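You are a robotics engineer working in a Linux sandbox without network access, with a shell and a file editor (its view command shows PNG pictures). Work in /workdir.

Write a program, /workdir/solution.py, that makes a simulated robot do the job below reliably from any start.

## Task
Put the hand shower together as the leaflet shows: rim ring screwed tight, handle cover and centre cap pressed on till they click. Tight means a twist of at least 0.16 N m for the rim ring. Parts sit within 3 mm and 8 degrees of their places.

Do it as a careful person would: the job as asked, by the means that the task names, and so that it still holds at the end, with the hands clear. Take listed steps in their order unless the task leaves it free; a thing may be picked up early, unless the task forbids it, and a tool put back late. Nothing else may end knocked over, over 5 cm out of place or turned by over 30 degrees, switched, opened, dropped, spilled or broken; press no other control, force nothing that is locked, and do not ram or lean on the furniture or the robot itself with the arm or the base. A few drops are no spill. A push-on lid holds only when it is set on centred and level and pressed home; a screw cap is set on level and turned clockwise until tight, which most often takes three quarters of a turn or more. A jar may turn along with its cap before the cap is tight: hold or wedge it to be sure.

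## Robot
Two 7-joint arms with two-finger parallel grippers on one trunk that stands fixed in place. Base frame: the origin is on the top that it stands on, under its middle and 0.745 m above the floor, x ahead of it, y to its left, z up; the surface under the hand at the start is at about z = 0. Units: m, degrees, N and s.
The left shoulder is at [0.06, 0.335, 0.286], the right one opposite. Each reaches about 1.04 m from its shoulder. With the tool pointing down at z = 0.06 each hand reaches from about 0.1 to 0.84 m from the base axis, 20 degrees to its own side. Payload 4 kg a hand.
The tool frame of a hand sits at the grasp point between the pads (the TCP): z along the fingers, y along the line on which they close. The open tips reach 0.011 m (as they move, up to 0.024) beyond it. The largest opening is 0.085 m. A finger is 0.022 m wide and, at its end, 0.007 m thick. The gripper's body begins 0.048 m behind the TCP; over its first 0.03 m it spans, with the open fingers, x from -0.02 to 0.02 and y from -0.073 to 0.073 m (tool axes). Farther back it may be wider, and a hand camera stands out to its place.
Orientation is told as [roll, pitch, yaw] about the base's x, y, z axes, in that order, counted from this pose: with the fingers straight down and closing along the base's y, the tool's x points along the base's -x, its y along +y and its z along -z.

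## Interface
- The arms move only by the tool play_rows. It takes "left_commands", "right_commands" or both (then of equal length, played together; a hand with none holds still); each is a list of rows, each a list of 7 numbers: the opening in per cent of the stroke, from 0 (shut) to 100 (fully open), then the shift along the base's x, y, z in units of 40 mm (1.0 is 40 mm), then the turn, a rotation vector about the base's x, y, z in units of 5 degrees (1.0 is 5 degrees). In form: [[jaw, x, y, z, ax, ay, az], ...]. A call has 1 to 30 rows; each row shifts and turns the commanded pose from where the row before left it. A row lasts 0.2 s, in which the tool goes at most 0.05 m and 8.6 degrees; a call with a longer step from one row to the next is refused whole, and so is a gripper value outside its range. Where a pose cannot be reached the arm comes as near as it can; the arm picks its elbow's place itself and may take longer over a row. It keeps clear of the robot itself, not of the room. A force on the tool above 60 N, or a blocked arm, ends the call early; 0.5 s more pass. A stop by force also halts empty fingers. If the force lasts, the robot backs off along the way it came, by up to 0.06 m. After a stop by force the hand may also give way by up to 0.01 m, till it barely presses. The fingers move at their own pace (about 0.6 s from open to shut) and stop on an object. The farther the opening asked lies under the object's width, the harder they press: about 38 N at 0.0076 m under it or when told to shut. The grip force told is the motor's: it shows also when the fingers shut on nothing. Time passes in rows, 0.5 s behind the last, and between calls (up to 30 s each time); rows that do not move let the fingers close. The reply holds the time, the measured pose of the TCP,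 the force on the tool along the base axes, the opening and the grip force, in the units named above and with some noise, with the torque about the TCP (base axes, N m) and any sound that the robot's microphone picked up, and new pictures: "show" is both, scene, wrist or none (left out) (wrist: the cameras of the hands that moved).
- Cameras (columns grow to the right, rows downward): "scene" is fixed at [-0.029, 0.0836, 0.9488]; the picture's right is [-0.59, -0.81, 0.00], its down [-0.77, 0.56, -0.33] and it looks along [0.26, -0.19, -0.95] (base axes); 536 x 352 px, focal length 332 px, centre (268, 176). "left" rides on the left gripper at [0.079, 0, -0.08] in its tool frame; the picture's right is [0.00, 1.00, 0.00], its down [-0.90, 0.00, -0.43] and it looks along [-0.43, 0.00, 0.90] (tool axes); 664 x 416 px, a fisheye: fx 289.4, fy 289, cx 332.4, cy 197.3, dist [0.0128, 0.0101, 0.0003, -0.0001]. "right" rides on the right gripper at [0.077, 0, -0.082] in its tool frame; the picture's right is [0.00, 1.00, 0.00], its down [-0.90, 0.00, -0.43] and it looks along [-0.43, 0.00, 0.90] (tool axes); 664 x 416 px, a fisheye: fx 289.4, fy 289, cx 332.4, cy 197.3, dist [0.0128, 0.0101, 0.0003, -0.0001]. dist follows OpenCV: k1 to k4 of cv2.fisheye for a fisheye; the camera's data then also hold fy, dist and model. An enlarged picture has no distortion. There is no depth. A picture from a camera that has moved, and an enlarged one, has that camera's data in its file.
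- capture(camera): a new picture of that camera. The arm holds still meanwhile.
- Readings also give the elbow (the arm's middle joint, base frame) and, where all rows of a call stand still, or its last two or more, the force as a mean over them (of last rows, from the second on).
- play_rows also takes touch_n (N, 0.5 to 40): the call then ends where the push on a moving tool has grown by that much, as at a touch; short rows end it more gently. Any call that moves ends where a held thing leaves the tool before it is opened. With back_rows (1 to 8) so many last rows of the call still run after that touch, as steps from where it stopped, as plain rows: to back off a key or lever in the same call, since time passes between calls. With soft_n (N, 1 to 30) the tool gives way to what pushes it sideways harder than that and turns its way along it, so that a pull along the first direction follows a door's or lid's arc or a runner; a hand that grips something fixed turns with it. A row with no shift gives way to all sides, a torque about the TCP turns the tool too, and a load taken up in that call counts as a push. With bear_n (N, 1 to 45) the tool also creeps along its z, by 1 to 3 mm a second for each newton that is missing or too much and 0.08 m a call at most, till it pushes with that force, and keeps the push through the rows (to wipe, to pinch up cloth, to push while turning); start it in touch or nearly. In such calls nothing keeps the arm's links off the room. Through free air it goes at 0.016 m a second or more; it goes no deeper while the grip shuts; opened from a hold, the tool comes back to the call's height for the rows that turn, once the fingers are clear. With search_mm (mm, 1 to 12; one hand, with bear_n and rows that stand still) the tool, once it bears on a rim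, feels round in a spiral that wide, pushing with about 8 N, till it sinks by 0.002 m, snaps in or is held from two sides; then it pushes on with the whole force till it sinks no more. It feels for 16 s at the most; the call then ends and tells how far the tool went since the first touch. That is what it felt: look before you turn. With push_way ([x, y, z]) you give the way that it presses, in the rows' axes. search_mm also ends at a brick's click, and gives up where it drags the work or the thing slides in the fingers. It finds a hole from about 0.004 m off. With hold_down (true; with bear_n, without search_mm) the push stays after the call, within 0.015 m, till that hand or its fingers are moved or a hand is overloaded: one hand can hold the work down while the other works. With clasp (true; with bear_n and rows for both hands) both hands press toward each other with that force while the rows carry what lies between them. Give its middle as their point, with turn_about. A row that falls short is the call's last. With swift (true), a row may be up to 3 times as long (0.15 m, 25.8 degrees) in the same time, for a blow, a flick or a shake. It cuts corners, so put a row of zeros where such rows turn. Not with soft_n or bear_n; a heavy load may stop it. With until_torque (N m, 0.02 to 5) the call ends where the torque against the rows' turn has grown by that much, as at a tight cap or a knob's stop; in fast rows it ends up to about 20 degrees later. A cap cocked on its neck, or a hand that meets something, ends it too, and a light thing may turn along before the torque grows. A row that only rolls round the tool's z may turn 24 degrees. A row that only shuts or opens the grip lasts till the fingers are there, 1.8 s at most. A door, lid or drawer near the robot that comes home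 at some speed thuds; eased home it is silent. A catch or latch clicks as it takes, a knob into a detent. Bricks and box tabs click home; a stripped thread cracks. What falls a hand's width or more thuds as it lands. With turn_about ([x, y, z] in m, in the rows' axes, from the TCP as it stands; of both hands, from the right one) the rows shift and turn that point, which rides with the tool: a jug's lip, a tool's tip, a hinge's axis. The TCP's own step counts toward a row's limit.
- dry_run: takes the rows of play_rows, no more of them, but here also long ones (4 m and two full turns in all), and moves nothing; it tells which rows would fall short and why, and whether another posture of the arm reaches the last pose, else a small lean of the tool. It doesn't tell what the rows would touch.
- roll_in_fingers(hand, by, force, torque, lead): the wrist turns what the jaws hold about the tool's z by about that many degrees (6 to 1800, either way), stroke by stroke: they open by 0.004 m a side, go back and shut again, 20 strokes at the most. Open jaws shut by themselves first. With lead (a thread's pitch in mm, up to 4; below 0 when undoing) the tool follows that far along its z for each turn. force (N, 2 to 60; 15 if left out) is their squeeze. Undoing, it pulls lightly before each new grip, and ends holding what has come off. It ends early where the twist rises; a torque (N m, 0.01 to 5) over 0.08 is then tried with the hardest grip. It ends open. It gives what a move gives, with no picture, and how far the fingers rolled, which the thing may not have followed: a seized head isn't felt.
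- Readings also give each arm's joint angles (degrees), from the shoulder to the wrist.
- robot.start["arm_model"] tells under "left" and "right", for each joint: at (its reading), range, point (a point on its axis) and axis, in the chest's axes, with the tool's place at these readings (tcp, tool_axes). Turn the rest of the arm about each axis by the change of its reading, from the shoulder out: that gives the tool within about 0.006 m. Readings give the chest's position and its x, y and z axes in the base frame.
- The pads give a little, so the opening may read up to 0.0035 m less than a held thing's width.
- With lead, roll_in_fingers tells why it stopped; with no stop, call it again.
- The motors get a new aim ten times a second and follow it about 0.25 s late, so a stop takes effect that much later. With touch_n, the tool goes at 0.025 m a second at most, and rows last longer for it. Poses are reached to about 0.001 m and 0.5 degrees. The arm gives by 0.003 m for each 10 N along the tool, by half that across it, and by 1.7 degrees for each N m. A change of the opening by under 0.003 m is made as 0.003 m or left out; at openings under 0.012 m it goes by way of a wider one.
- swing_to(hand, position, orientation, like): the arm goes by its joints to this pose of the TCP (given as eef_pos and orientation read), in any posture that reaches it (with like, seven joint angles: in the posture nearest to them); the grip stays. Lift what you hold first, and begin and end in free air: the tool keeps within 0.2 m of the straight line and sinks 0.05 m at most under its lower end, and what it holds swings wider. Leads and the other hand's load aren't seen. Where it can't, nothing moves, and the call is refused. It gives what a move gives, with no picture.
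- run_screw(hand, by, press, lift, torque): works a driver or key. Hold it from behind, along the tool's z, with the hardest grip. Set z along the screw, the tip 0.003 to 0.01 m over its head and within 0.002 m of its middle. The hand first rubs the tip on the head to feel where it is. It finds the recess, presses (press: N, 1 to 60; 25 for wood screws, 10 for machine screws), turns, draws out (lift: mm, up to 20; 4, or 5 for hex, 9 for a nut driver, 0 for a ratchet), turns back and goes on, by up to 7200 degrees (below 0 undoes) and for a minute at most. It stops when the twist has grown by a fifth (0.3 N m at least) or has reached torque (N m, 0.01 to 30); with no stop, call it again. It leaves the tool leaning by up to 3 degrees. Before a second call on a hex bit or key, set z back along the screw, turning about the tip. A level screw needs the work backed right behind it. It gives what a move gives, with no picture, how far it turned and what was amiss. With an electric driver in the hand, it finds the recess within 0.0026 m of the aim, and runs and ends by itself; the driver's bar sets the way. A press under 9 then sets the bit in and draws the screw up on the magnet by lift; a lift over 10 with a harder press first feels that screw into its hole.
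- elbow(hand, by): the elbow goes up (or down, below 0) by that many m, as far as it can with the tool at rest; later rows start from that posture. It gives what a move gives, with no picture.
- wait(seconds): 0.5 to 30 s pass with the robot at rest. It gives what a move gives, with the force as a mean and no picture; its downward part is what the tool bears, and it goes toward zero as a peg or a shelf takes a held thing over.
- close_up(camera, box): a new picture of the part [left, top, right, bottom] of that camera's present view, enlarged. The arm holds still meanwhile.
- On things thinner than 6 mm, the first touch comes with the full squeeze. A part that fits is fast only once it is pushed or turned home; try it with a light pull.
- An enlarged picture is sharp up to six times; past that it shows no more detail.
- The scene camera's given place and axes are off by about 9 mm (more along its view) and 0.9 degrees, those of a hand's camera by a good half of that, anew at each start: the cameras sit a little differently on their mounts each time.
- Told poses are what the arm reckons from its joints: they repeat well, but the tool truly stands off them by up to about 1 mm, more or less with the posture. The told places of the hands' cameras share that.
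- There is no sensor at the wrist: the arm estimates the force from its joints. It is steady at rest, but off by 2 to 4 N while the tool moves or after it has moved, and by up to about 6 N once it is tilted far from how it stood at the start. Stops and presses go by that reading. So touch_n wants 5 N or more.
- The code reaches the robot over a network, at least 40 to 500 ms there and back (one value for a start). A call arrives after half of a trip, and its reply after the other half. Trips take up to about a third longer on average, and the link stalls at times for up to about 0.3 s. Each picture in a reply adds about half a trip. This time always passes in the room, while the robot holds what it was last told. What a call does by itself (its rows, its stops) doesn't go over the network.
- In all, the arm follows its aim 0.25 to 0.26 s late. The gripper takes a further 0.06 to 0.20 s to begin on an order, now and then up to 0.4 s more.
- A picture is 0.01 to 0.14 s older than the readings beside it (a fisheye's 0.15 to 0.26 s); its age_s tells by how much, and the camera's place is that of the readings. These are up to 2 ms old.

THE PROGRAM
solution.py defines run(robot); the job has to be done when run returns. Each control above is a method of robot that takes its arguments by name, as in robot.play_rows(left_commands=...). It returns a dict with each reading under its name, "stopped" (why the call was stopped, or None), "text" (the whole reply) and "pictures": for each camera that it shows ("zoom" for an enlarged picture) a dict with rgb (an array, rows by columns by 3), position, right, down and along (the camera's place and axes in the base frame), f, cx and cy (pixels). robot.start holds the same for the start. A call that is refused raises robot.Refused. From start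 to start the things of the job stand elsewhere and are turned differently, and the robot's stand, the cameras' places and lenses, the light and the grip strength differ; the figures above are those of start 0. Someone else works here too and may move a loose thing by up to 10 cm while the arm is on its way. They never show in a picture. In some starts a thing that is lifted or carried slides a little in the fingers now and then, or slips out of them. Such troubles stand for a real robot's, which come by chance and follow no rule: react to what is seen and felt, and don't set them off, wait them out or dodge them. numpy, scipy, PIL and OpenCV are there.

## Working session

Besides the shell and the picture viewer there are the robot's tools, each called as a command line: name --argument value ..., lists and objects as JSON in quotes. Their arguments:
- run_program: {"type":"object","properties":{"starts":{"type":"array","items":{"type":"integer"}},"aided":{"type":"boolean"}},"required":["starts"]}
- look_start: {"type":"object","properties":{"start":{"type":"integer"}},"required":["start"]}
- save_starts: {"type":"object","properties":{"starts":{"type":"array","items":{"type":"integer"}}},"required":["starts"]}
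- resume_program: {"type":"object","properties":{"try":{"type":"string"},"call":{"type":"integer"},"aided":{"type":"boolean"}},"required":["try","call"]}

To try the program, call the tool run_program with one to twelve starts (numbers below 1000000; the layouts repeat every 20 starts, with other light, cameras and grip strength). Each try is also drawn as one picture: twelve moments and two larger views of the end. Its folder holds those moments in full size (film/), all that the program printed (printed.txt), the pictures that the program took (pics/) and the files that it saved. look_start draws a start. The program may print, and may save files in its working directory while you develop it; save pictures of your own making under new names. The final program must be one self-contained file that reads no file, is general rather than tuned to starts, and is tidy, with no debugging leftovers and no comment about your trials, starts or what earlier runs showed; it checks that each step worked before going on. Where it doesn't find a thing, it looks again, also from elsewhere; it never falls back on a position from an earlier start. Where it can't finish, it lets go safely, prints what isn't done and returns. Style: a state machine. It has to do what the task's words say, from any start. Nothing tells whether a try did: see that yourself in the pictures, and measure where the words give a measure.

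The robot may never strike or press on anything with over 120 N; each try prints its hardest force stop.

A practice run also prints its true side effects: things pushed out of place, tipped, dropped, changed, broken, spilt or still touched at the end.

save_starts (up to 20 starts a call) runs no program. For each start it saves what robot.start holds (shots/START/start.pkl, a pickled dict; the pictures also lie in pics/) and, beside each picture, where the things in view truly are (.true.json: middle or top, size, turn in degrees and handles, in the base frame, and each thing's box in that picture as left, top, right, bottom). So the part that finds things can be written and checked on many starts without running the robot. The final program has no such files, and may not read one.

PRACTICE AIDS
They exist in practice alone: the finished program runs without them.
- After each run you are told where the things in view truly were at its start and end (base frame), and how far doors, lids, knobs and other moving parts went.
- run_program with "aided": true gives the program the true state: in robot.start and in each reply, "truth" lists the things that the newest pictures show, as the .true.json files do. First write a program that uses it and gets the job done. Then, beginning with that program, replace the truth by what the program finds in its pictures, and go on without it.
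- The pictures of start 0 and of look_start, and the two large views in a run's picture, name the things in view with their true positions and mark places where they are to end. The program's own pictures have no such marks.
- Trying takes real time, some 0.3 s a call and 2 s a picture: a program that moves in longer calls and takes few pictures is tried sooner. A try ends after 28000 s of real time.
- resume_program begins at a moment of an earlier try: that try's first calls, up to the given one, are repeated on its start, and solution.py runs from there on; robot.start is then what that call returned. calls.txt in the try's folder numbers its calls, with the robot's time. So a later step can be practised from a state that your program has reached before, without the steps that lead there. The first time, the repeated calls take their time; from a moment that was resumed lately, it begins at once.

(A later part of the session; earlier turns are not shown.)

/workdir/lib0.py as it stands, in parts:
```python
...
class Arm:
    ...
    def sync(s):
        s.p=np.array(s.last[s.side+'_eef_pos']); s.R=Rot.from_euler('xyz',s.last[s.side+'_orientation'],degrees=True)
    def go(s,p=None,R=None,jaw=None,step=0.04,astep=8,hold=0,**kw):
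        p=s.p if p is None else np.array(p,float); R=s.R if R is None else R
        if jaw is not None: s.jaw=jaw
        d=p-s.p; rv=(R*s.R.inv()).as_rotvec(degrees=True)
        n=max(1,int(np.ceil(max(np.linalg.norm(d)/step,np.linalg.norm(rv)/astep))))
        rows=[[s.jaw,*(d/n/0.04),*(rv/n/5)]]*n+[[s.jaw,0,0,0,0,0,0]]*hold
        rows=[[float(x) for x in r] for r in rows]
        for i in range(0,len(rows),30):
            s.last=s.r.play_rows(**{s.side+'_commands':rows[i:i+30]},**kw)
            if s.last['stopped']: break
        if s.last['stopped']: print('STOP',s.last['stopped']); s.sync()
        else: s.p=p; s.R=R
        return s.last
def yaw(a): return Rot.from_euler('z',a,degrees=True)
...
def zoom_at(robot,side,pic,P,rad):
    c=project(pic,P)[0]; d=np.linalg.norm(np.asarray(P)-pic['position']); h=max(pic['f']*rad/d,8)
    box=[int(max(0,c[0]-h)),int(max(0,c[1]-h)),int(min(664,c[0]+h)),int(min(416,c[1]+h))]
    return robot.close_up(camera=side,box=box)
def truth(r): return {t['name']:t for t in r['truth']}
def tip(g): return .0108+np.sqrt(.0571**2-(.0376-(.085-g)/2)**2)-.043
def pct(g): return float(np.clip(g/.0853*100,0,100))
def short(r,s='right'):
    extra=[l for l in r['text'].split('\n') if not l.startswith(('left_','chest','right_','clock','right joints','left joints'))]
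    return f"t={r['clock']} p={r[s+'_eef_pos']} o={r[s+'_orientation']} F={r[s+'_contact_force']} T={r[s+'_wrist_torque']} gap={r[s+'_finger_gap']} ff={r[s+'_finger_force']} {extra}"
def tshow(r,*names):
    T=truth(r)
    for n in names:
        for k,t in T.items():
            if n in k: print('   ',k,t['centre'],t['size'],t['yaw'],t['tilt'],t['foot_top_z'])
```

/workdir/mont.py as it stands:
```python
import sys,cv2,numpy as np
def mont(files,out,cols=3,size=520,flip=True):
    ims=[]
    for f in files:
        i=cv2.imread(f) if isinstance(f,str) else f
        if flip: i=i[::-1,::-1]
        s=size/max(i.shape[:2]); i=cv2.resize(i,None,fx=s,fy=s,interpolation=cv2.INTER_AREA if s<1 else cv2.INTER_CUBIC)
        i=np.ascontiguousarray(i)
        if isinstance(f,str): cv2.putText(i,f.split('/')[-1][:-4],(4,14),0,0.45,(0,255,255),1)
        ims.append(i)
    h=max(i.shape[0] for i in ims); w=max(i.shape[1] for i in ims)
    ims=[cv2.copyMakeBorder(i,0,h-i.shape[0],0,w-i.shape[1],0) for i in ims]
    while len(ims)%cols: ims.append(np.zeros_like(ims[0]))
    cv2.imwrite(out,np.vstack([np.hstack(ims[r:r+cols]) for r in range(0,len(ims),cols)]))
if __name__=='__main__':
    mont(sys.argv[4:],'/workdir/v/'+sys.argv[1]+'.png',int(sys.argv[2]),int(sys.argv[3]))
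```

View /workdir/v/a.png

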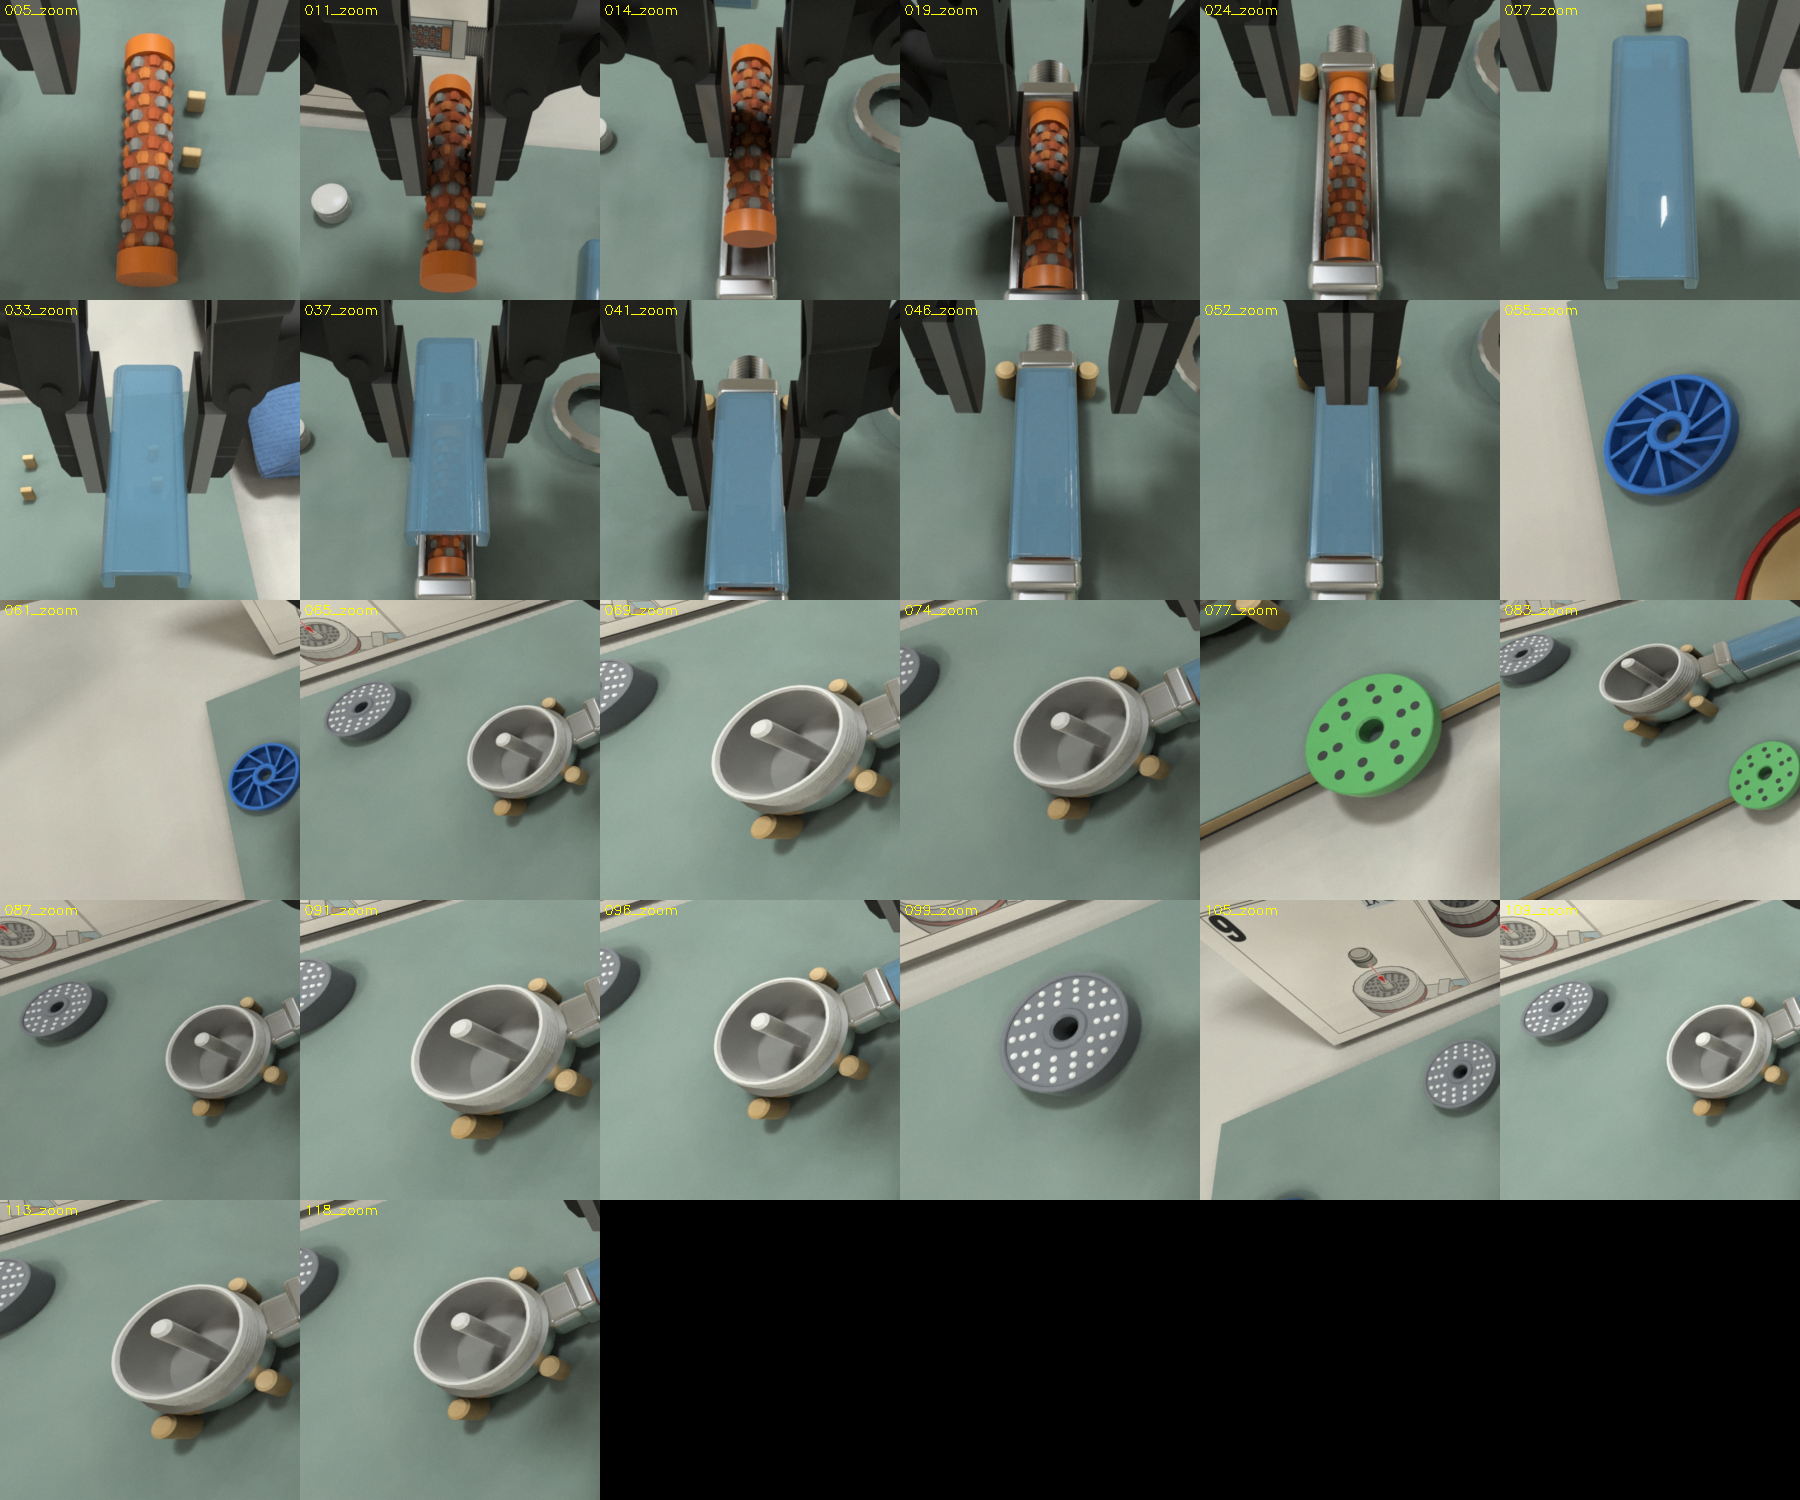

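```bash
cd /workdir; python3 - <<'E'
s=open('lib0.py').read()
s=s.replace("""            if s.last['stopped']: break
        if s.last['stopped']: print('STOP',s.last['stopped']); s.sync()""","""            bad=s.last['stopped'] or 'out of reach' in s.last['text']
            if bad: break
        if bad:
            if not s.last['stopped']: print('SHORT',short(s.last,s.side),s.last[s.side+'_joint angles'])
            s.sync()""")
s=s.replace("{extra}\"","{[e[:110] for e in extra]}\"")
s+='''
class X:
    def __init__(s,robot):
        s.robot=robot; s.L=Arm(robot,'left'); s.R=Arm(robot,'right'); s.A=s.R
        s.T=truth(robot.start)
        s.u=np.array([.7071,-.7071]); s.v=np.array([.7071,.7071]); s.B=np.array([.3677,-.1414]); s.cup=s.B-.035*s.u-.02*s.v; s.ch=s.cup+.097*s.u
    def say(s,r): print(short(r,s.A.side)); return r
    def look(s,P,rad=.045,*n):
        r=s.robot.capture(camera=s.A.side); zoom_at(s.robot,s.A.side,r['pictures'][s.A.side],P,rad); tshow(r,*n); s.T.update(truth(r)); return r
    def pick(s,n,ya,w,ztip,close=0):
        A=s.A; P=s.T[n]['centre']; print('==',n)
        A.go([P[0],P[1],.10],yaw(ya),jaw=pct(w+.016))
        s.say(A.go([P[0],P[1],ztip+tip(w)],step=.01,hold=1))
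        s.say(A.go(jaw=pct(close),hold=3))
        A.go([P[0],P[1],.10],step=.015); s.look(A.p-[0,0,.02],.045,n)
    def place(s,n,xy,ya,w,ztip,touch=8):
        A=s.A
        A.go([*xy,.11],yaw(ya)); s.look([*xy,.07],.055,n)
        A.go([*xy,ztip+tip(w)+.018],step=.01)
        s.say(A.go([*xy,ztip+tip(w)],step=.002,touch_n=touch)); s.look([*xy,.045],.045,n)
    def release(s,n,w):
        A=s.A
        s.say(A.go(jaw=pct(w+.012),hold=3))
        A.go([*A.p[:2],.11],step=.015); s.look([*A.p[:2],.04],.045,n)
'''
open('lib0.py','w').write(s)
E
sed -n 44,50p runs/007*/calls.txt
cat lib0.py > solution.py; cat >> solution.py <<'E'
def run(robot):
    x=X(robot); x.T.update(truth(robot.capture(camera='scene')))
    x.R.go([.4,-.25,.15],yaw(45)); print(x.R.last['right_joint angles'])
    x.R.go([.21,.067,.10],yaw(45)); print(x.R.last['right_joint angles'])
    x.R.go([.3,-.05,.10],yaw(0));
    for n,zt,ya in (('swirl wheel',.0155,-20),('spreader plate',.0155,45),('nozzle plate',.018,0)):
        x.pick(n,ya,.045,zt); x.place(n,x.cup,45,.045,.045); x.release(n,.045)
E
```

```text
44 52.9 s close_up
45 55.4 s play_rows
46 55.5 s capture
47 55.7 s close_up
48 58.0 s play_rows
49 59.8 s play_rows
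50 61.6 s play_rows
```

resume_program --try "007_start1" --call 43 --aided true

```text
start 1: the program ran to its end; ended at 113 s after 55 calls; force stops 0; side effects: none; picture: runs/008_start1/film.png
truly, at the start (base frame, m): bead cartridge middle [0.524, -0.223, 0.02], turned -129.0 degrees; swirl wheel middle [0.21, 0.067, 0.016], turned 165.0 degrees; spreader plate middle [0.289, -0.238, 0.016], turned 139.0 degrees; nozzle plate middle [0.323, 0.013, 0.018], turned -60.0 degrees; rim seal middle [0.177, -0.014, 0.022], turned -45.0 degrees; handle cover middle [0.552, -0.299, 0.019], turned -141.0 degrees; rim ring middle [0.374, -0.303, 0.019], turned 79.0 degrees; centre cap middle [0.491, -0.166, 0.018], turned 2.0 degrees; hand shower leaflet middle [0.53, 0.044, 0.133], turned -47.0 degrees; shower body middle [0.376, -0.178, 0.033], turned -45.0 degrees; hand shower board middle [0.368, -0.142, 0.015], turned -45.0 degrees
truly, at the end (base frame, m): bead cartridge middle [0.397, -0.199, 0.025], turned 135.0 degrees; swirl wheel middle [0.21, 0.067, 0.016], turned 165.0 degrees; spreader plate middle [0.328, -0.131, 0.022], turned 135.0 degrees; nozzle plate middle [0.329, -0.131, 0.032], turned -15.0 degrees; rim seal middle [0.177, -0.014, 0.022], turned -45.0 degrees; handle cover middle [0.396, -0.199, 0.03], turned 135.0 degrees; rim ring middle [0.374, -0.303, 0.019], turned 79.0 degrees; centre cap middle [0.491, -0.166, 0.018], turned 2.0 degrees; shower body middle [0.376, -0.178, 0.033], turned -45.0 degrees; hand shower board middle [0.368, -0.141, 0.015], turned -45.0 degrees; hand shower leaflet middle [0.53, 0.044, 0.133], turned -47.0 degrees
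0.13] gap=0.0 ff=32.7 ["right hand out of reach, approached as far as the arm can: row 1 (row 1: the arm would meet the robot's body; "] [105.9, 64.6, 93.6, 117.7, -65.8, 81.4, -175.2]
    swirl wheel [0.21, 0.067, 0.016] [0.045, 0.045, 0.008] 165.0 0 [0.012, 0.02]
    swirl wheel [0.21, 0.067, 0.016] [0.045, 0.045, 0.008] 165.0 0 [0.012, 0.02]
t=73.1 p=[0.329, -0.1309, 0.0778] o=[-0.2, 0.2, 45.2] F=[0.0, 0.0, 2.3] T=[0.21, -0.06, -0.1] gap=0.0 ff=32.5 ['stopped in row 7 (right hand): the force on the tool changed by as much as was asked; the commanded pose now l']
    swirl wheel [0.21, 0.067, 0.016] [0.045, 0.045, 0.008] 165.0 0 [0.012, 0.02]
t=75.3 p=[0.3291, -0.131, 0.078] o=[-0.3, 0.2, 45.2] F=[0.0, 0.2, 1.6] T=[0.23, -0.1, -0.06] gap=0.0573 ff=0.0 []
    swirl wheel [0.21, 0.067, 0.016] [0.045, 0.045, 0.008] 165.0 0 [0.012, 0.02]
== spreader plate
t=80.6 p=[0.2886, -0.2386, 0.0376] o=[0.0, -0.1, 44.9] F=[0.8, -0.5, 2.1] T=[0.1, 0.16, -0.09] gap=0.0612 ff=0.0 []
t=82.4 p=[0.2889, -0.2383, 0.0379] o=[0.0, -0.1, 45.0] F=[1.5, -0.3, 1.6] T=[0.11, 0.22, -0.14] gap=0.0455 ff=43.9 []
    spreader plate [0.289, -0.238, 0.078] [0.045, 0.045, 0.008] 139.0 1 [0.074, 0.083]
    spreader plate [0.329, -0.132, 0.088] [0.045, 0.045, 0.008] 139.0 1 [0.084, 0.093]
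t=91.5 p=[0.3292, -0.1313, 0.0672] o=[0.1, -0.1, 45.0] F=[2.3, -0.2, 1.2] T=[0.1, 0.13, -0.04] gap=0.0455 ff=43.8 []
    spreader plate [0.329, -0.131, 0.045] [0.045, 0.045, 0.008] 139.0 1 [0.041, 0.05]
t=93.7 p=[0.3292, -0.1312, 0.0673] o=[0.0, -0.1, 45.0] F=[2.4, -0.3, 1.3] T=[0.09, 0.12, -0.05] gap=0.0573 ff=0.1 []
    spreader plate [0.328, -0.131, 0.022] [0.045, 0.045, 0.008] 135.0 0 [0.018, 0.026]
== nozzle plate
t=99.2 p=[0.3231, 0.0121, 0.0401] o=[0.2, -0.3, 0.0] F=[-1.0, 1.6, 3.5] T=[-0.17, -0.31, 0.0] gap=0.0612 ff=0.0 []
t=101.0 p=[0.323, 0.0122, 0.0403] o=[0.3, -0.3, 0.0] F=[-0.6, 1.5, 3.4] T=[-0.15, -0.29, -0.01] gap=0.0447 ff=43.5 []
    nozzle plate [0.323, 0.013, 0.078] [0.045, 0.045, 0.012] -60.0 0 [0.072, 0.084]
    nozzle plate [0.329, -0.13, 0.088] [0.045, 0.045, 0.012] -16.0 0 [0.082, 0.094]
t=109.0 p=[0.329, -0.1317, 0.067] o=[0.1, 0.0, 45.0] F=[0.9, -1.0, 2.2] T=[0.16, 0.21, -0.03] gap=0.0447 ff=43.6 []
    nozzle plate [0.329, -0.131, 0.045] [0.045, 0.045, 0.012] -15.0 0 [0.039, 0.051]
t=111.0 p=[0.329, -0.1317, 0.0671] o=[0.1, 0.0, 45.0] F=[0.9, -0.9, 2.4] T=[0.17, 0.22, -0.01] gap=0.0568 ff=0.1 []
    nozzle plate [0.329, -0.131, 0.032] [0.045, 0.045, 0.012] -15.0 0 [0.026, 0.038]
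```

```bash
cd /workdir; D=$(ls -d runs/* | tail -1); echo $D; cat $D/printed.txt | cut -c1-300;  F=($D/pics/*zoom.png); python3 mont.py a 4 360 ${F[@]}
```

```text
runs/008_start1
[67.8, 45.6, 89.1, 119.5, -49.9, 69.4, -91.3]
[109.8, 45.6, 64.8, 109.1, -48.9, 58.9, -158.0]
== swirl wheel
SHORT t=63.2 p=[0.2736, -0.0146, 0.1003] o=[0.1, -0.2, -6.1] F=[0.0, 1.8, 1.4] T=[-0.11, -0.15, 0.07] gap=0.0607 ff=0.0 ["right hand out of reach, approached as far as the arm can: row 2 (row 2: the arm would meet the robot's body; "] [105.8, 63.9, 93.3, 117.7, -65.3, 80.7, -175.3]
SHORT t=64.0 p=[0.272, -0.0127, 0.0984] o=[0.1, 0.0, -6.0] F=[-0.4, 0.7, 2.1] T=[0.01, -0.06, -0.14] gap=0.0607 ff=0.0 ["right hand out of reach, approached as far as the arm can: row 1 (row 1: the arm would meet the robot's body; "] [105.9, 64.6, 93.7, 117.7, -65.8, 81.5, -175.3]
t=64.0 p=[0.272, -0.0127, 0.0984] o=[0.1, 0.0, -6.0] F=[-0.4, 0.7, 2.1] T=[0.01, -0.06, -0.14] gap=0.0607 ff=0.0 ["right hand out of reach, approached as far as the arm can: row 1 (row 1: the arm would meet the robot's body; "]
t=66.1 p=[0.2722, -0.0129, 0.0984] o=[0.1, -0.1, -6.0] F=[-0.3, 0.6, 2.1] T=[0.02, -0.05, -0.16] gap=0.0 ff=32.7 []
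SHORT t=66.9 p=[0.2722, -0.0128, 0.0984] o=[0.1, -0.1, -6.0] F=[-0.2, 0.7, 2.0] T=[0.02, -0.03, -0.13] gap=0.0 ff=32.7 ["right hand out of reach, approached as far as the arm can: row 1 (row 1: the arm would meet the robot's body; "] [105.9, 64.6, 93.6, 117.7, -65.8, 81.4, -175.2]
    swirl wheel [0.21, 0.067, 0.016] [0.045, 0.045, 0.008] 165.0 0 [0.012, 0.02]
    swirl wheel [0.21, 0.067, 0.016] [0.045, 0.045, 0.008] 165.0 0 [0.012, 0.02]
t=73.1 p=[0.329, -0.1309, 0.0778] o=[-0.2, 0.2, 45.2] F=[0.0, 0.0, 2.3] T=[0.21, -0.06, -0.1] gap=0.0 ff=32.5 ['stopped in row 7 (right hand): the force on the tool changed by as much as was asked; the commanded pose now l']
    swirl wheel [0.21, 0.067, 0.016] [0.045, 0.045, 0.008] 165.0 0 [0.012, 0.02]
t=75.3 p=[0.3291, -0.131, 0.078] o=[-0.3, 0.2, 45.2] F=[0.0, 0.2, 1.6] T=[0.23, -0.1, -0.06] gap=0.0573 ff=0.0 []
    swirl wheel [0.21, 0.067, 0.016] [0.045, 0.045, 0.008] 165.0 0 [0.012, 0.02]
== spreader plate
t=80.6 p=[0.2886, -0.2386, 0.0376] o=[0.0, -0.1, 44.9] F=[0.8, -0.5, 2.1] T=[0.1, 0.16, -0.09] gap=0.0612 ff=0.0 []
t=82.4 p=[0.2889, -0.2383, 0.0379] o=[0.0, -0.1, 45.0] F=[1.5, -0.3, 1.6] T=[0.11, 0.22, -0.14] gap=0.0455 ff=43.9 []
    spreader plate [0.289, -0.238, 0.078] [0.045, 0.045, 0.008] 139.0 1 [0.074, 0.083]
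    spreader plate [0.329, -0.132, 0.088] [0.045, 0.045, 0.008] 139.0 1 [0.084, 0.093]
t=91.5 p=[0.3292, -0.1313, 0.0672] o=[0.1, -0.1, 45.0] F=[2.3, -0.2, 1.2] T=[0.1, 0.13, -0.04] gap=0.0455 ff=43.8 []
    spreader plate [0.329, -0.131, 0.045] [0.045, 0.045, 0.008] 139.0 1 [0.041, 0.05]
t=93.7 p=[0.3292, -0.1312, 0.0673] o=[0.0, -0.1, 45.0] F=[2.4, -0.3, 1.3] T=[0.09, 0.12, -0.05] gap=0.0573 ff=0.1 []
    spreader plate [0.328, -0.131, 0.022] [0.045, 0.045, 0.008] 135.0 0 [0.018, 0.026]
== nozzle plate
t=99.2 p=[0.3231, 0.0121, 0.0401] o=[0.2, -0.3, 0.0] F=[-1.0, 1.6, 3.5] T=[-0.17, -0.31, 0.0] gap=0.0612 ff=0.0 []
t=101.0 p=[0.323, 0.0122, 0.0403] o=[0.3, -0.3, 0.0] F=[-0.6, 1.5, 3.4] T=[-0.15, -0.29, -0.01] gap=0.0447 ff=43.5 []
    nozzle plate [0.323, 0.013, 0.078] [0.045, 0.045, 0.012] -60.0 0 [0.072, 0.084]
    nozzle plate [0.329, -0.13, 0.088] [0.045, 0.045, 0.012] -16.0 0 [0.082, 0.094]
t=109.0 p=[0.329, -0.1317, 0.067] o=[0.1, 0.0, 45.0] F=[0.9, -1.0, 2.2] T=[0.16, 0.21, -0.03] gap=0.0447 ff=43.6 []
    nozzle plate [0.329, -0.131, 0.045] [0.045, 0.045, 0.012] -15.0 0 [0.039, 0.051]
t=111.0 p=[0.329, -0.1317, 0.0671] o=[0.1, 0.0, 45.0] F=[0.9, -0.9, 2.4] T=[0.17, 0.22, -0.01] gap=0.0568 ff=0.1 []
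    nozzle plate [0.329, -0.131, 0.032] [0.045, 0.045, 0.012] -15.0 0 [0.026, 0.038]
```

View /workdir/v/a.png

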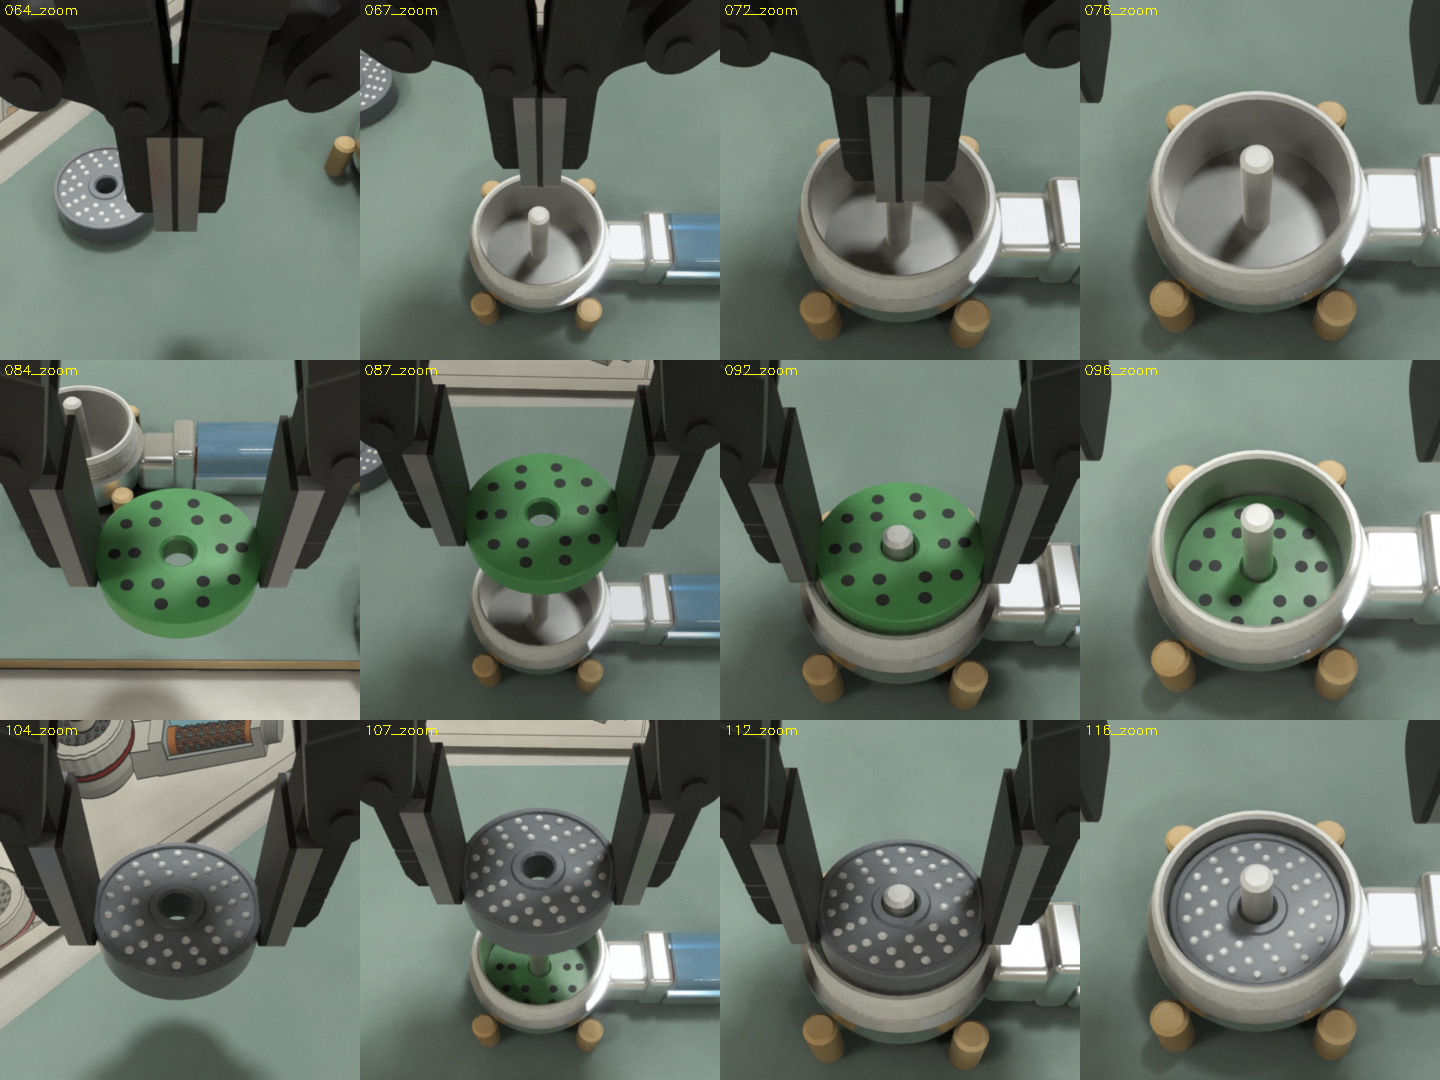

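```bash
cd /workdir
cat >> lib0.py <<'E'
def wrap(a): return (a+180)%360-180
def posture(side,p,ya):
    sg=1 if side=='left' else -1
    d=np.array(p[:2])-[.06,.335*sg]; az=np.degrees(np.arctan2(d[1],d[0])); r=np.hypot(*d); h=p[2]+.3095-.286
    D=np.hypot(r,h); a,b=.4208,.3143
    j4=np.degrees(np.arccos(np.clip((D*D-a*a-b*b)/(2*a*b),-1,1))); j2=np.degrees(np.arctan2(r,h)-np.arccos(np.clip((D*D+a*a-b*b)/(2*a*D),-1,1)))
    return [float(q) for q in (-sg*az,j2,0,j4,0,180-j2-j4,-sg*wrap(ya-az-180))]
def swing(A,p,ya):
    A.last=A.r.swing_to(hand=A.side,position=list(map(float,p)),orientation=[0,0,float(wrap(ya))],like=posture(A.side,p,ya)); A.p=np.array(p,float); A.R=yaw(ya)
    print('swing',short(A.last,A.side),A.last[A.side+'_joint angles'],np.round(posture(A.side,p,ya)))
E
cat lib0.py > solution.py; cat >> solution.py <<'E'
def run(robot):
    x=X(robot); x.T.update(truth(robot.capture(camera='scene')))
    x.R.go([.4,-.25,.2]); swing(x.R,[.35,-.5,.3],150); swing(x.L,[.3,.2,.36],135)
    x.A=x.L; x.L.go([.22,.07,.2])
    for n,zt,ya in (('swirl wheel',.0155,135),('spreader plate',.0155,135),('nozzle plate',.018,135)):
        x.pick(n,ya,.045,zt); print(x.A.last['left_joint angles']); x.place(n,x.cup,135,.045,.045); x.release(n,.045); print(x.A.last['left_joint angles'])
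    n='rim seal'; A=x.A; P=x.T[n]['centre']
    A.go([P[0],P[1],.10],yaw(135),jaw=pct(.072))
    x.say(A.go([P[0],P[1],.0195+tip(.058)],step=.01,hold=1)); x.look(P,.045,n)
    for g in (.066,.062,.058):
        x.say(A.go(jaw=pct(g),hold=3)); x.look(P,.045,n)
    x.say(A.go([P[0],P[1],.07],step=.005)); x.look(A.p-[0,0,.02],.045,n)
E
```

```text
(no output)
```

resume_program --try "007_start1" --call 43 --aided true

```text
start 1: the program ran to its end; ended at 138 s after 72 calls; force stops 0; side effects: none; picture: runs/009_start1/film.png
truly, at the start (base frame, m): bead cartridge middle [0.524, -0.223, 0.02], turned -129.0 degrees; swirl wheel middle [0.21, 0.067, 0.016], turned 165.0 degrees; spreader plate middle [0.289, -0.238, 0.016], turned 139.0 degrees; nozzle plate middle [0.323, 0.013, 0.018], turned -60.0 degrees; rim seal middle [0.177, -0.014, 0.022], turned -45.0 degrees; handle cover middle [0.552, -0.299, 0.019], turned -141.0 degrees; rim ring middle [0.374, -0.303, 0.019], turned 79.0 degrees; centre cap middle [0.491, -0.166, 0.018], turned 2.0 degrees; hand shower leaflet middle [0.53, 0.044, 0.133], turned -47.0 degrees; shower body middle [0.376, -0.178, 0.033], turned -45.0 degrees; hand shower board middle [0.368, -0.142, 0.015], turned -45.0 degrees
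truly, at the end (base frame, m): nozzle plate middle [0.329, -0.131, 0.04], turned -61.0 degrees; rim seal middle [0.177, -0.014, 0.022], turned -45.0 degrees; handle cover middle [0.396, -0.199, 0.03], turned 135.0 degrees; rim ring middle [0.374, -0.303, 0.019], turned 79.0 degrees; centre cap middle [0.491, -0.166, 0.018], turned 2.0 degrees; hand shower board middle [0.368, -0.141, 0.015], turned -45.0 degrees; shower body middle [0.376, -0.178, 0.033], turned -45.0 degrees; hand shower leaflet middle [0.53, 0.044, 0.133], turned -47.0 degrees
.045, 0.008] 139.0 0 [0.084, 0.092]
t=104.3 p=[0.329, -0.1308, 0.0783] o=[-0.1, 0.1, 135.1] F=[1.0, -0.6, 0.0] T=[0.12, 0.12, 0.1] gap=0.0452 ff=43.2 ['stopped in row 7 (left hand): the force on the tool changed by as much as was asked; the commanded pose now li']
    spreader plate [0.329, -0.131, 0.056] [0.045, 0.045, 0.008] 138.0 5 [0.05, 0.062]
t=106.3 p=[0.329, -0.1309, 0.0788] o=[-0.1, 0.1, 135.1] F=[1.0, -0.5, 0.1] T=[0.12, 0.13, 0.1] gap=0.0573 ff=0.1 []
    spreader plate [0.328, -0.131, 0.03] [0.045, 0.045, 0.008] 134.0 0 [0.026, 0.034]
[52.8, 42.0, -11.9, 83.9, 9.8, 55.0, -22.4]
== nozzle plate
t=111.6 p=[0.3228, 0.0127, 0.0406] o=[-0.1, 0.0, 135.1] F=[0.8, 0.3, -0.2] T=[0.01, 0.28, -0.02] gap=0.0612 ff=0.1 []
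t=113.5 p=[0.3231, 0.0131, 0.0409] o=[0.0, -0.2, 134.8] F=[-0.6, 1.0, 3.0] T=[-0.17, -0.14, -0.04] gap=0.0465 ff=44.2 []
    nozzle plate [0.322, 0.013, 0.078] [0.045, 0.045, 0.012] -61.0 0 [0.072, 0.084]
[40.9, 30.9, -12.9, 109.6, 9.9, 40.9, -14.4]
    nozzle plate [0.328, -0.131, 0.087] [0.045, 0.045, 0.012] -61.0 0 [0.081, 0.094]
t=120.8 p=[0.3294, -0.1303, 0.0671] o=[0.0, -0.2, 134.8] F=[0.5, 0.5, 0.6] T=[0.01, -0.07, 0.03] gap=0.0465 ff=43.6 []
    nozzle plate [0.329, -0.13, 0.044] [0.045, 0.045, 0.012] -61.0 0 [0.038, 0.05]
t=122.9 p=[0.3295, -0.1305, 0.0674] o=[0.1, -0.2, 134.8] F=[0.3, 0.4, 0.6] T=[0.03, -0.09, 0.03] gap=0.0568 ff=0.0 []
    nozzle plate [0.329, -0.131, 0.04] [0.045, 0.045, 0.012] -61.0 0 [0.034, 0.046]
[52.6, 42.1, -11.9, 83.8, 9.6, 55.2, -21.8]
t=128.6 p=[0.1771, -0.0132, 0.0392] o=[0.1, -0.2, 134.8] F=[1.1, -0.3, 0.2] T=[0.11, 0.33, 0.05] gap=0.072 ff=0.0 []
    rim seal [0.177, -0.014, 0.022] [0.059, 0.059, 0.004] -45.0 0 [0.02, 0.024]
t=130.6 p=[0.1772, -0.0133, 0.0395] o=[0.1, -0.2, 134.8] F=[1.0, -0.4, 0.1] T=[0.11, 0.32, 0.06] gap=0.066 ff=0.0 []
    rim seal [0.177, -0.014, 0.022] [0.059, 0.059, 0.004] -45.0 0 [0.02, 0.024]
t=132.7 p=[0.1772, -0.0134, 0.0394] o=[0.1, -0.2, 134.8] F=[1.0, -0.3, 0.1] T=[0.12, 0.32, 0.05] gap=0.062 ff=0.0 []
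    rim seal [0.177, -0.014, 0.022] [0.059, 0.059, 0.004] -45.0 0 [0.02, 0.024]
t=134.7 p=[0.1772, -0.0134, 0.0394] o=[0.1, -0.2, 134.8] F=[1.1, -0.1, 0.2] T=[0.09, 0.34, 0.05] gap=0.0587 ff=2.5 []
    rim seal [0.177, -0.014, 0.022] [0.059, 0.059, 0.004] -45.0 0 [0.02, 0.024]
t=137.2 p=[0.1769, -0.0139, 0.0701] o=[0.1, -0.1, 134.8] F=[0.8, 0.5, -1.4] T=[0.0, 0.26, -0.12] gap=0.058 ff=0.0 []
    rim seal [0.177, -0.014, 0.022] [0.059, 0.059, 0.004] -45.0 0 [0.02, 0.024]
```

```bash
cd /workdir; D=$(ls -d runs/* | tail -1); echo $D; head -25 $D/printed.txt | cut -c1-260;  F=($D/pics/*zoom.png); python3 mont.py a 3 480 ${F[@]: -6}; tail -1 $D/calls.txt
```

```text
runs/009_start1
swing t=64.4 p=[0.3508, -0.4994, 0.2999] o=[-0.1, 0.1, 149.9] F=[-1.5, -0.7, 1.1] T=[0.16, -0.21, -0.23] gap=0.0848 ff=0.0 [] [-23.8, 4.8, 7.3, 103.0, -0.7, 72.2, 1.2] [-30.   5.   0. 103.   0.  72.  -0.]
swing t=72.9 p=[0.3002, 0.1997, 0.3597] o=[0.0, 0.0, 134.7] F=[0.9, 0.9, -1.5] T=[-0.12, 0.26, -0.13] gap=0.0853 ff=0.0 [] [24.7, -5.3, -3.1, 101.8, -0.3, 83.5, 17.6] [ 29.  -5.   0. 102.   0.  83.  16.]
== swirl wheel
t=78.3 p=[0.2102, 0.0673, 0.0377] o=[-0.1, 0.0, 135.1] F=[0.9, -0.1, 0.4] T=[0.09, 0.25, 0.02] gap=0.0612 ff=0.0 []
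t=80.1 p=[0.2103, 0.0672, 0.0378] o=[-0.1, 0.0, 135.1] F=[0.8, -0.3, 0.4] T=[0.1, 0.21, 0.02] gap=0.0447 ff=44.0 []
    swirl wheel [0.21, 0.067, 0.079] [0.045, 0.045, 0.008] 165.0 0 [0.075, 0.083]
[48.9, 20.8, -14.0, 129.2, 9.9, 30.8, -25.7]
    swirl wheel [0.328, -0.131, 0.089] [0.045, 0.045, 0.008] 165.0 0 [0.085, 0.093]
t=88.1 p=[0.3287, -0.1308, 0.0675] o=[-0.1, 0.0, 135.1] F=[0.2, 0.8, -0.1] T=[-0.09, 0.14, 0.14] gap=0.0447 ff=43.6 []
    swirl wheel [0.329, -0.131, 0.046] [0.045, 0.045, 0.008] 165.0 0 [0.042, 0.05]
t=90.3 p=[0.3287, -0.131, 0.0678] o=[-0.1, 0.0, 135.1] F=[0.1, 0.7, -0.1] T=[-0.07, 0.14, 0.14] gap=0.0568 ff=0.1 []
    swirl wheel [0.329, -0.131, 0.022] [0.045, 0.045, 0.008] 166.0 0 [0.018, 0.026]
[52.5, 42.1, -12.3, 83.9, 10.2, 55.0, -22.7]
== spreader plate
t=95.6 p=[0.2892, -0.2378, 0.0381] o=[-0.1, 0.1, 135.1] F=[1.6, 0.0, -0.5] T=[0.08, 0.23, -0.14] gap=0.0607 ff=0.1 []
t=97.3 p=[0.2892, -0.2379, 0.0384] o=[-0.1, 0.1, 135.1] F=[1.6, -0.1, -0.2] T=[0.1, 0.26, -0.15] gap=0.0455 ff=43.3 []
    spreader plate [0.289, -0.239, 0.079] [0.045, 0.045, 0.008] 139.0 0 [0.075, 0.083]
[62.9, 52.2, -11.0, 63.9, 9.8, 64.6, -29.1]
    spreader plate [0.329, -0.132, 0.088] [0.045, 0.045, 0.008] 139.0 0 [0.084, 0.092]
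t=104.3 p=[0.329, -0.1308, 0.0783] o=[-0.1, 0.1, 135.1] F=[1.0, -0.6, 0.0] T=[0.12, 0.12, 0.1] gap=0.0452 ff=43.2 ['stopped in row 7 (left hand): the force on the tool changed by as much as was asked; the commanded pose now li']
    spreader plate [0.329, -0.131, 0.056] [0.045, 0.045, 0.008] 138.0 5 [0.05, 0.062]
t=106.3 p=[0.329, -0.1309, 0.0788] o=[-0.1, 0.1, 135.1] F=[1.0, -0.5, 0.1] T=[0.12, 0.13, 0.1] gap=0.0573 ff=0.1 []
    spreader plate [0.328, -0.131, 0.03] [0.045, 0.045, 0.008] 134.0 0 [0.026, 0.034]
[52.8, 42.0, -11.9, 83.9, 9.8, 55.0, -22.4]
== nozzle plate
115 137.5 s close_up
```

View /workdir/v/a.png

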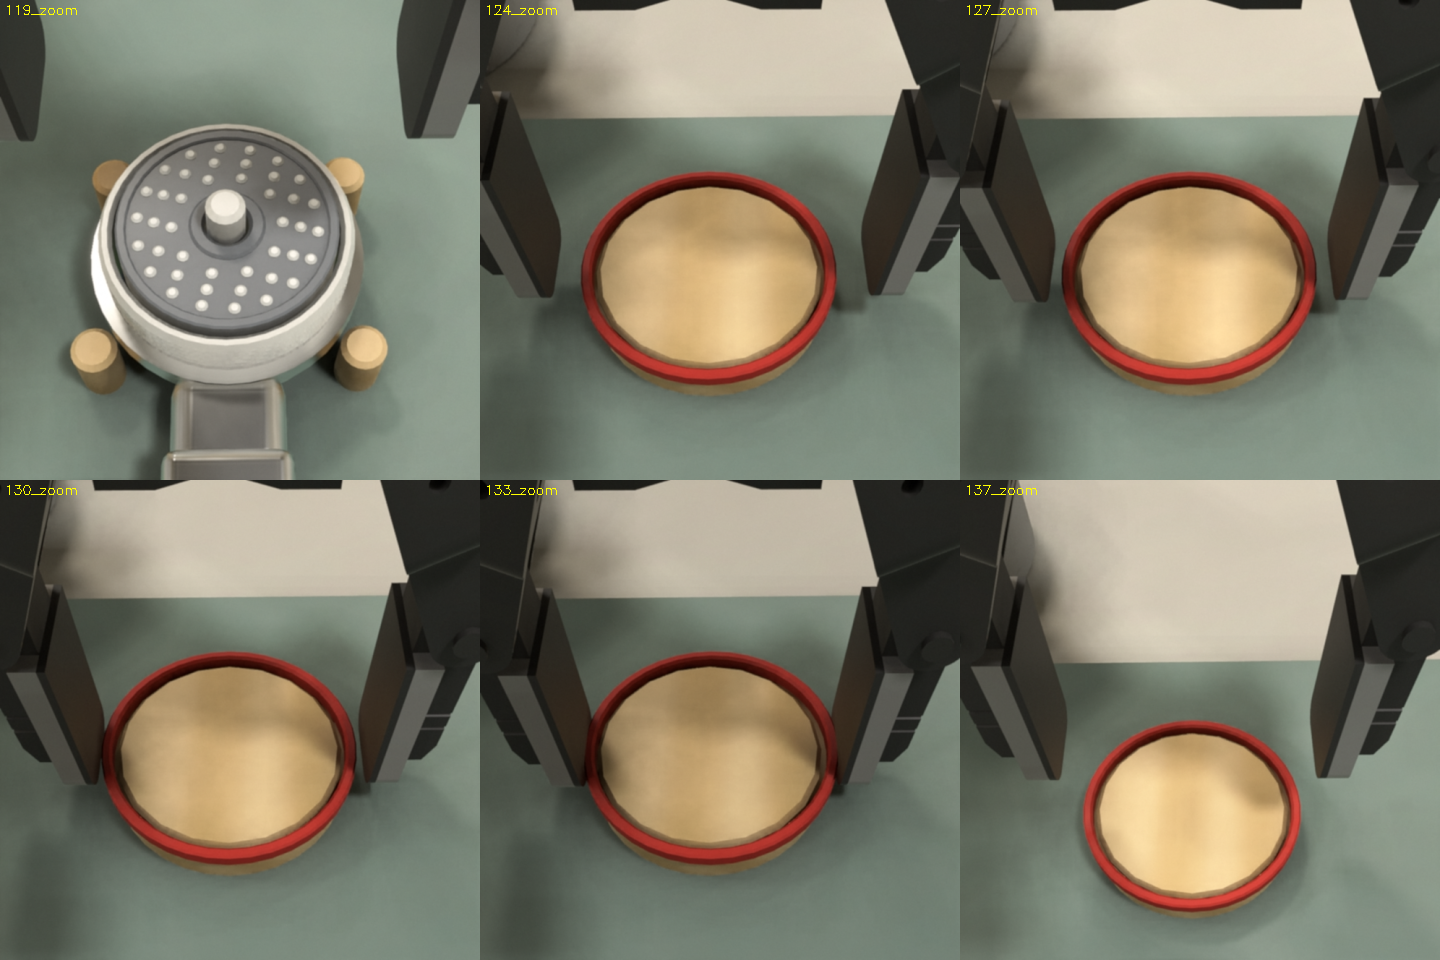

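```bash
cd /workdir; tail -16 runs/009*/calls.txt | tr '\n' ';'
cat lib0.py > solution.py; cat >> solution.py <<'E'
def run(robot):
    x=X(robot); x.T.update(truth(robot.capture(camera='scene'))); x.A=A=x.L
    n='rim seal'; P=x.T[n]['centre']; A.jaw=pct(.066)
    for g in (.057,.056,.055,.053,.050):
        A.go(jaw=pct(.066),hold=3)
        A.go([P[0],P[1],.019+tip(.058)],yaw(135),step=.01,hold=1)
        x.say(A.go(jaw=pct(g),hold=3)); x.look(P,.045,n)
        x.say(A.go([P[0],P[1],.055],step=.004)); x.look(A.p-[0,0,.02],.045,n)
        A.go([P[0],P[1],.019+tip(.058)],step=.004,hold=1)
E
```

```text
100 126.3 s play_rows;101 128.6 s play_rows;102 128.7 s capture;103 128.9 s close_up;104 130.6 s play_rows;105 130.8 s capture;106 130.9 s close_up;107 132.7 s play_rows;108 132.8 s capture;109 133.0 s close_up;110 134.7 s play_rows;111 134.8 s capture;112 135.0 s close_up;113 137.2 s play_rows;114 137.3 s capture;115 137.5 s close_up;
```

resume_program --try "009_start1" --call 100 --aided true

```text
start 1: the program ran to its end; ended at 170 s after 46 calls; force stops 0; side effects: shower board is still touched; picture: runs/010_start1/film.png
truly, at the start (base frame, m): bead cartridge middle [0.524, -0.223, 0.02], turned -129.0 degrees; swirl wheel middle [0.21, 0.067, 0.016], turned 165.0 degrees; spreader plate middle [0.289, -0.238, 0.016], turned 139.0 degrees; nozzle plate middle [0.323, 0.013, 0.018], turned -60.0 degrees; rim seal middle [0.177, -0.014, 0.022], turned -45.0 degrees; handle cover middle [0.552, -0.299, 0.019], turned -141.0 degrees; rim ring middle [0.374, -0.303, 0.019], turned 79.0 degrees; centre cap middle [0.491, -0.166, 0.018], turned 2.0 degrees; hand shower leaflet middle [0.53, 0.044, 0.133], turned -47.0 degrees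; shower body middle [0.376, -0.178, 0.033], turned -45.0 degrees; hand shower board middle [0.368, -0.142, 0.015], turned -45.0 degrees
truly, at the end (base frame, m): nozzle plate middle [0.329, -0.131, 0.04], turned -61.0 degrees; rim seal middle [0.197, -0.034, 0.021], turned -68.0 degrees; handle cover middle [0.396, -0.199, 0.03], turned 135.0 degrees; rim ring middle [0.374, -0.303, 0.019], turned 79.0 degrees; centre cap middle [0.491, -0.166, 0.018], turned 2.0 degrees; hand shower board middle [0.368, -0.141, 0.015], turned -45.0 degrees; shower body middle [0.376, -0.178, 0.033], turned -45.0 degrees; hand shower leaflet middle [0.53, 0.044, 0.133], turned -47.0 degrees
0.1774, -0.0144, 0.038] o=[0.1, -0.2, 135.3] F=[0.7, 0.7, 0.9] T=[-0.09, 0.2, -0.03] gap=0.0587 ff=6.7 []
    rim seal [0.176, -0.014, 0.022] [0.059, 0.059, 0.004] -45.0 0 [0.02, 0.024]
t=133.5 p=[0.177, -0.0149, 0.0472] o=[0.1, -0.1, 135.3] F=[1.3, 0.5, -1.4] T=[0.08, 0.32, -0.04] gap=0.0573 ff=0.1 ['stopped in row 3 (left hand): the held thing left the tool; the commanded pose is now the measured one']
    rim seal [0.177, -0.014, 0.022] [0.059, 0.059, 0.004] -45.0 0 [0.02, 0.024]
t=140.1 p=[0.1773, -0.0141, 0.0383] o=[0.0, -0.2, 134.9] F=[0.6, 0.4, 0.2] T=[0.03, 0.1, -0.12] gap=0.0587 ff=10.2 []
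    rim seal [0.176, -0.014, 0.022] [0.059, 0.059, 0.004] -45.0 0 [0.02, 0.024]
t=141.5 p=[0.1773, -0.0144, 0.0479] o=[0.1, -0.1, 134.8] F=[1.3, -0.3, -0.2] T=[0.19, 0.11, -0.17] gap=0.056 ff=0.1 ['stopped in row 3 (left hand): the held thing left the tool; the commanded pose is now the measured one']
    rim seal [0.176, -0.014, 0.022] [0.059, 0.059, 0.004] -46.0 0 [0.02, 0.024]
t=148.3 p=[0.1763, -0.0141, 0.0387] o=[0.0, 0.2, 135.0] F=[1.0, 0.6, -0.4] T=[-0.23, 0.26, -0.02] gap=0.0587 ff=16.9 []
    rim seal [0.176, -0.014, 0.022] [0.059, 0.059, 0.004] -45.0 0 [0.02, 0.024]
t=149.6 p=[0.1767, -0.0145, 0.0456] o=[0.0, 0.3, 135.1] F=[0.8, 1.2, -1.8] T=[-0.09, 0.27, -0.26] gap=0.0545 ff=0.0 ['stopped in row 3 (left hand): the held thing left the tool; the commanded pose is now the measured one']
    rim seal [0.176, -0.014, 0.023] [0.059, 0.059, 0.004] -45.0 2 [0.02, 0.026]
t=156.6 p=[0.1766, -0.0133, 0.0386] o=[0.0, -0.1, 135.1] F=[1.3, 0.0, 0.2] T=[-0.09, 0.16, -0.23] gap=0.0587 ff=26.2 []
    rim seal [0.177, -0.014, 0.022] [0.059, 0.059, 0.004] -45.0 0 [0.02, 0.024]
t=158.3 p=[0.1772, -0.0137, 0.0477] o=[-0.2, 0.0, 135.2] F=[0.4, 2.0, 2.0] T=[0.09, -0.11, -0.07] gap=0.0525 ff=0.9 ['stopped in row 3 (left hand): the held thing left the tool; the commanded pose is now the measured one']
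    rim seal [0.195, -0.017, 0.046] [0.059, 0.059, 0.004] -53.0 54 [0.011, 0.081]
t=165.5 p=[0.1778, -0.0154, 0.0429] o=[-0.5, 0.3, 135.0] F=[1.1, 1.5, 2.0] T=[-0.03, 0.05, -0.21] gap=0.0505 ff=1.7 ['stopped in row 4 (left hand): the held thing left the tool; the commanded pose is now the measured one']
    rim seal [0.197, -0.035, 0.021] [0.059, 0.059, 0.004] -68.0 13 [0.01, 0.032]
t=167.4 p=[0.1766, -0.0133, 0.0539] o=[-0.4, 0.2, 135.1] F=[0.4, 0.1, 0.0] T=[0.04, -0.02, -0.1] gap=0.0495 ff=0.0 []
    rim seal [0.197, -0.034, 0.021] [0.059, 0.059, 0.004] -68.0 13 [0.01, 0.031]
```

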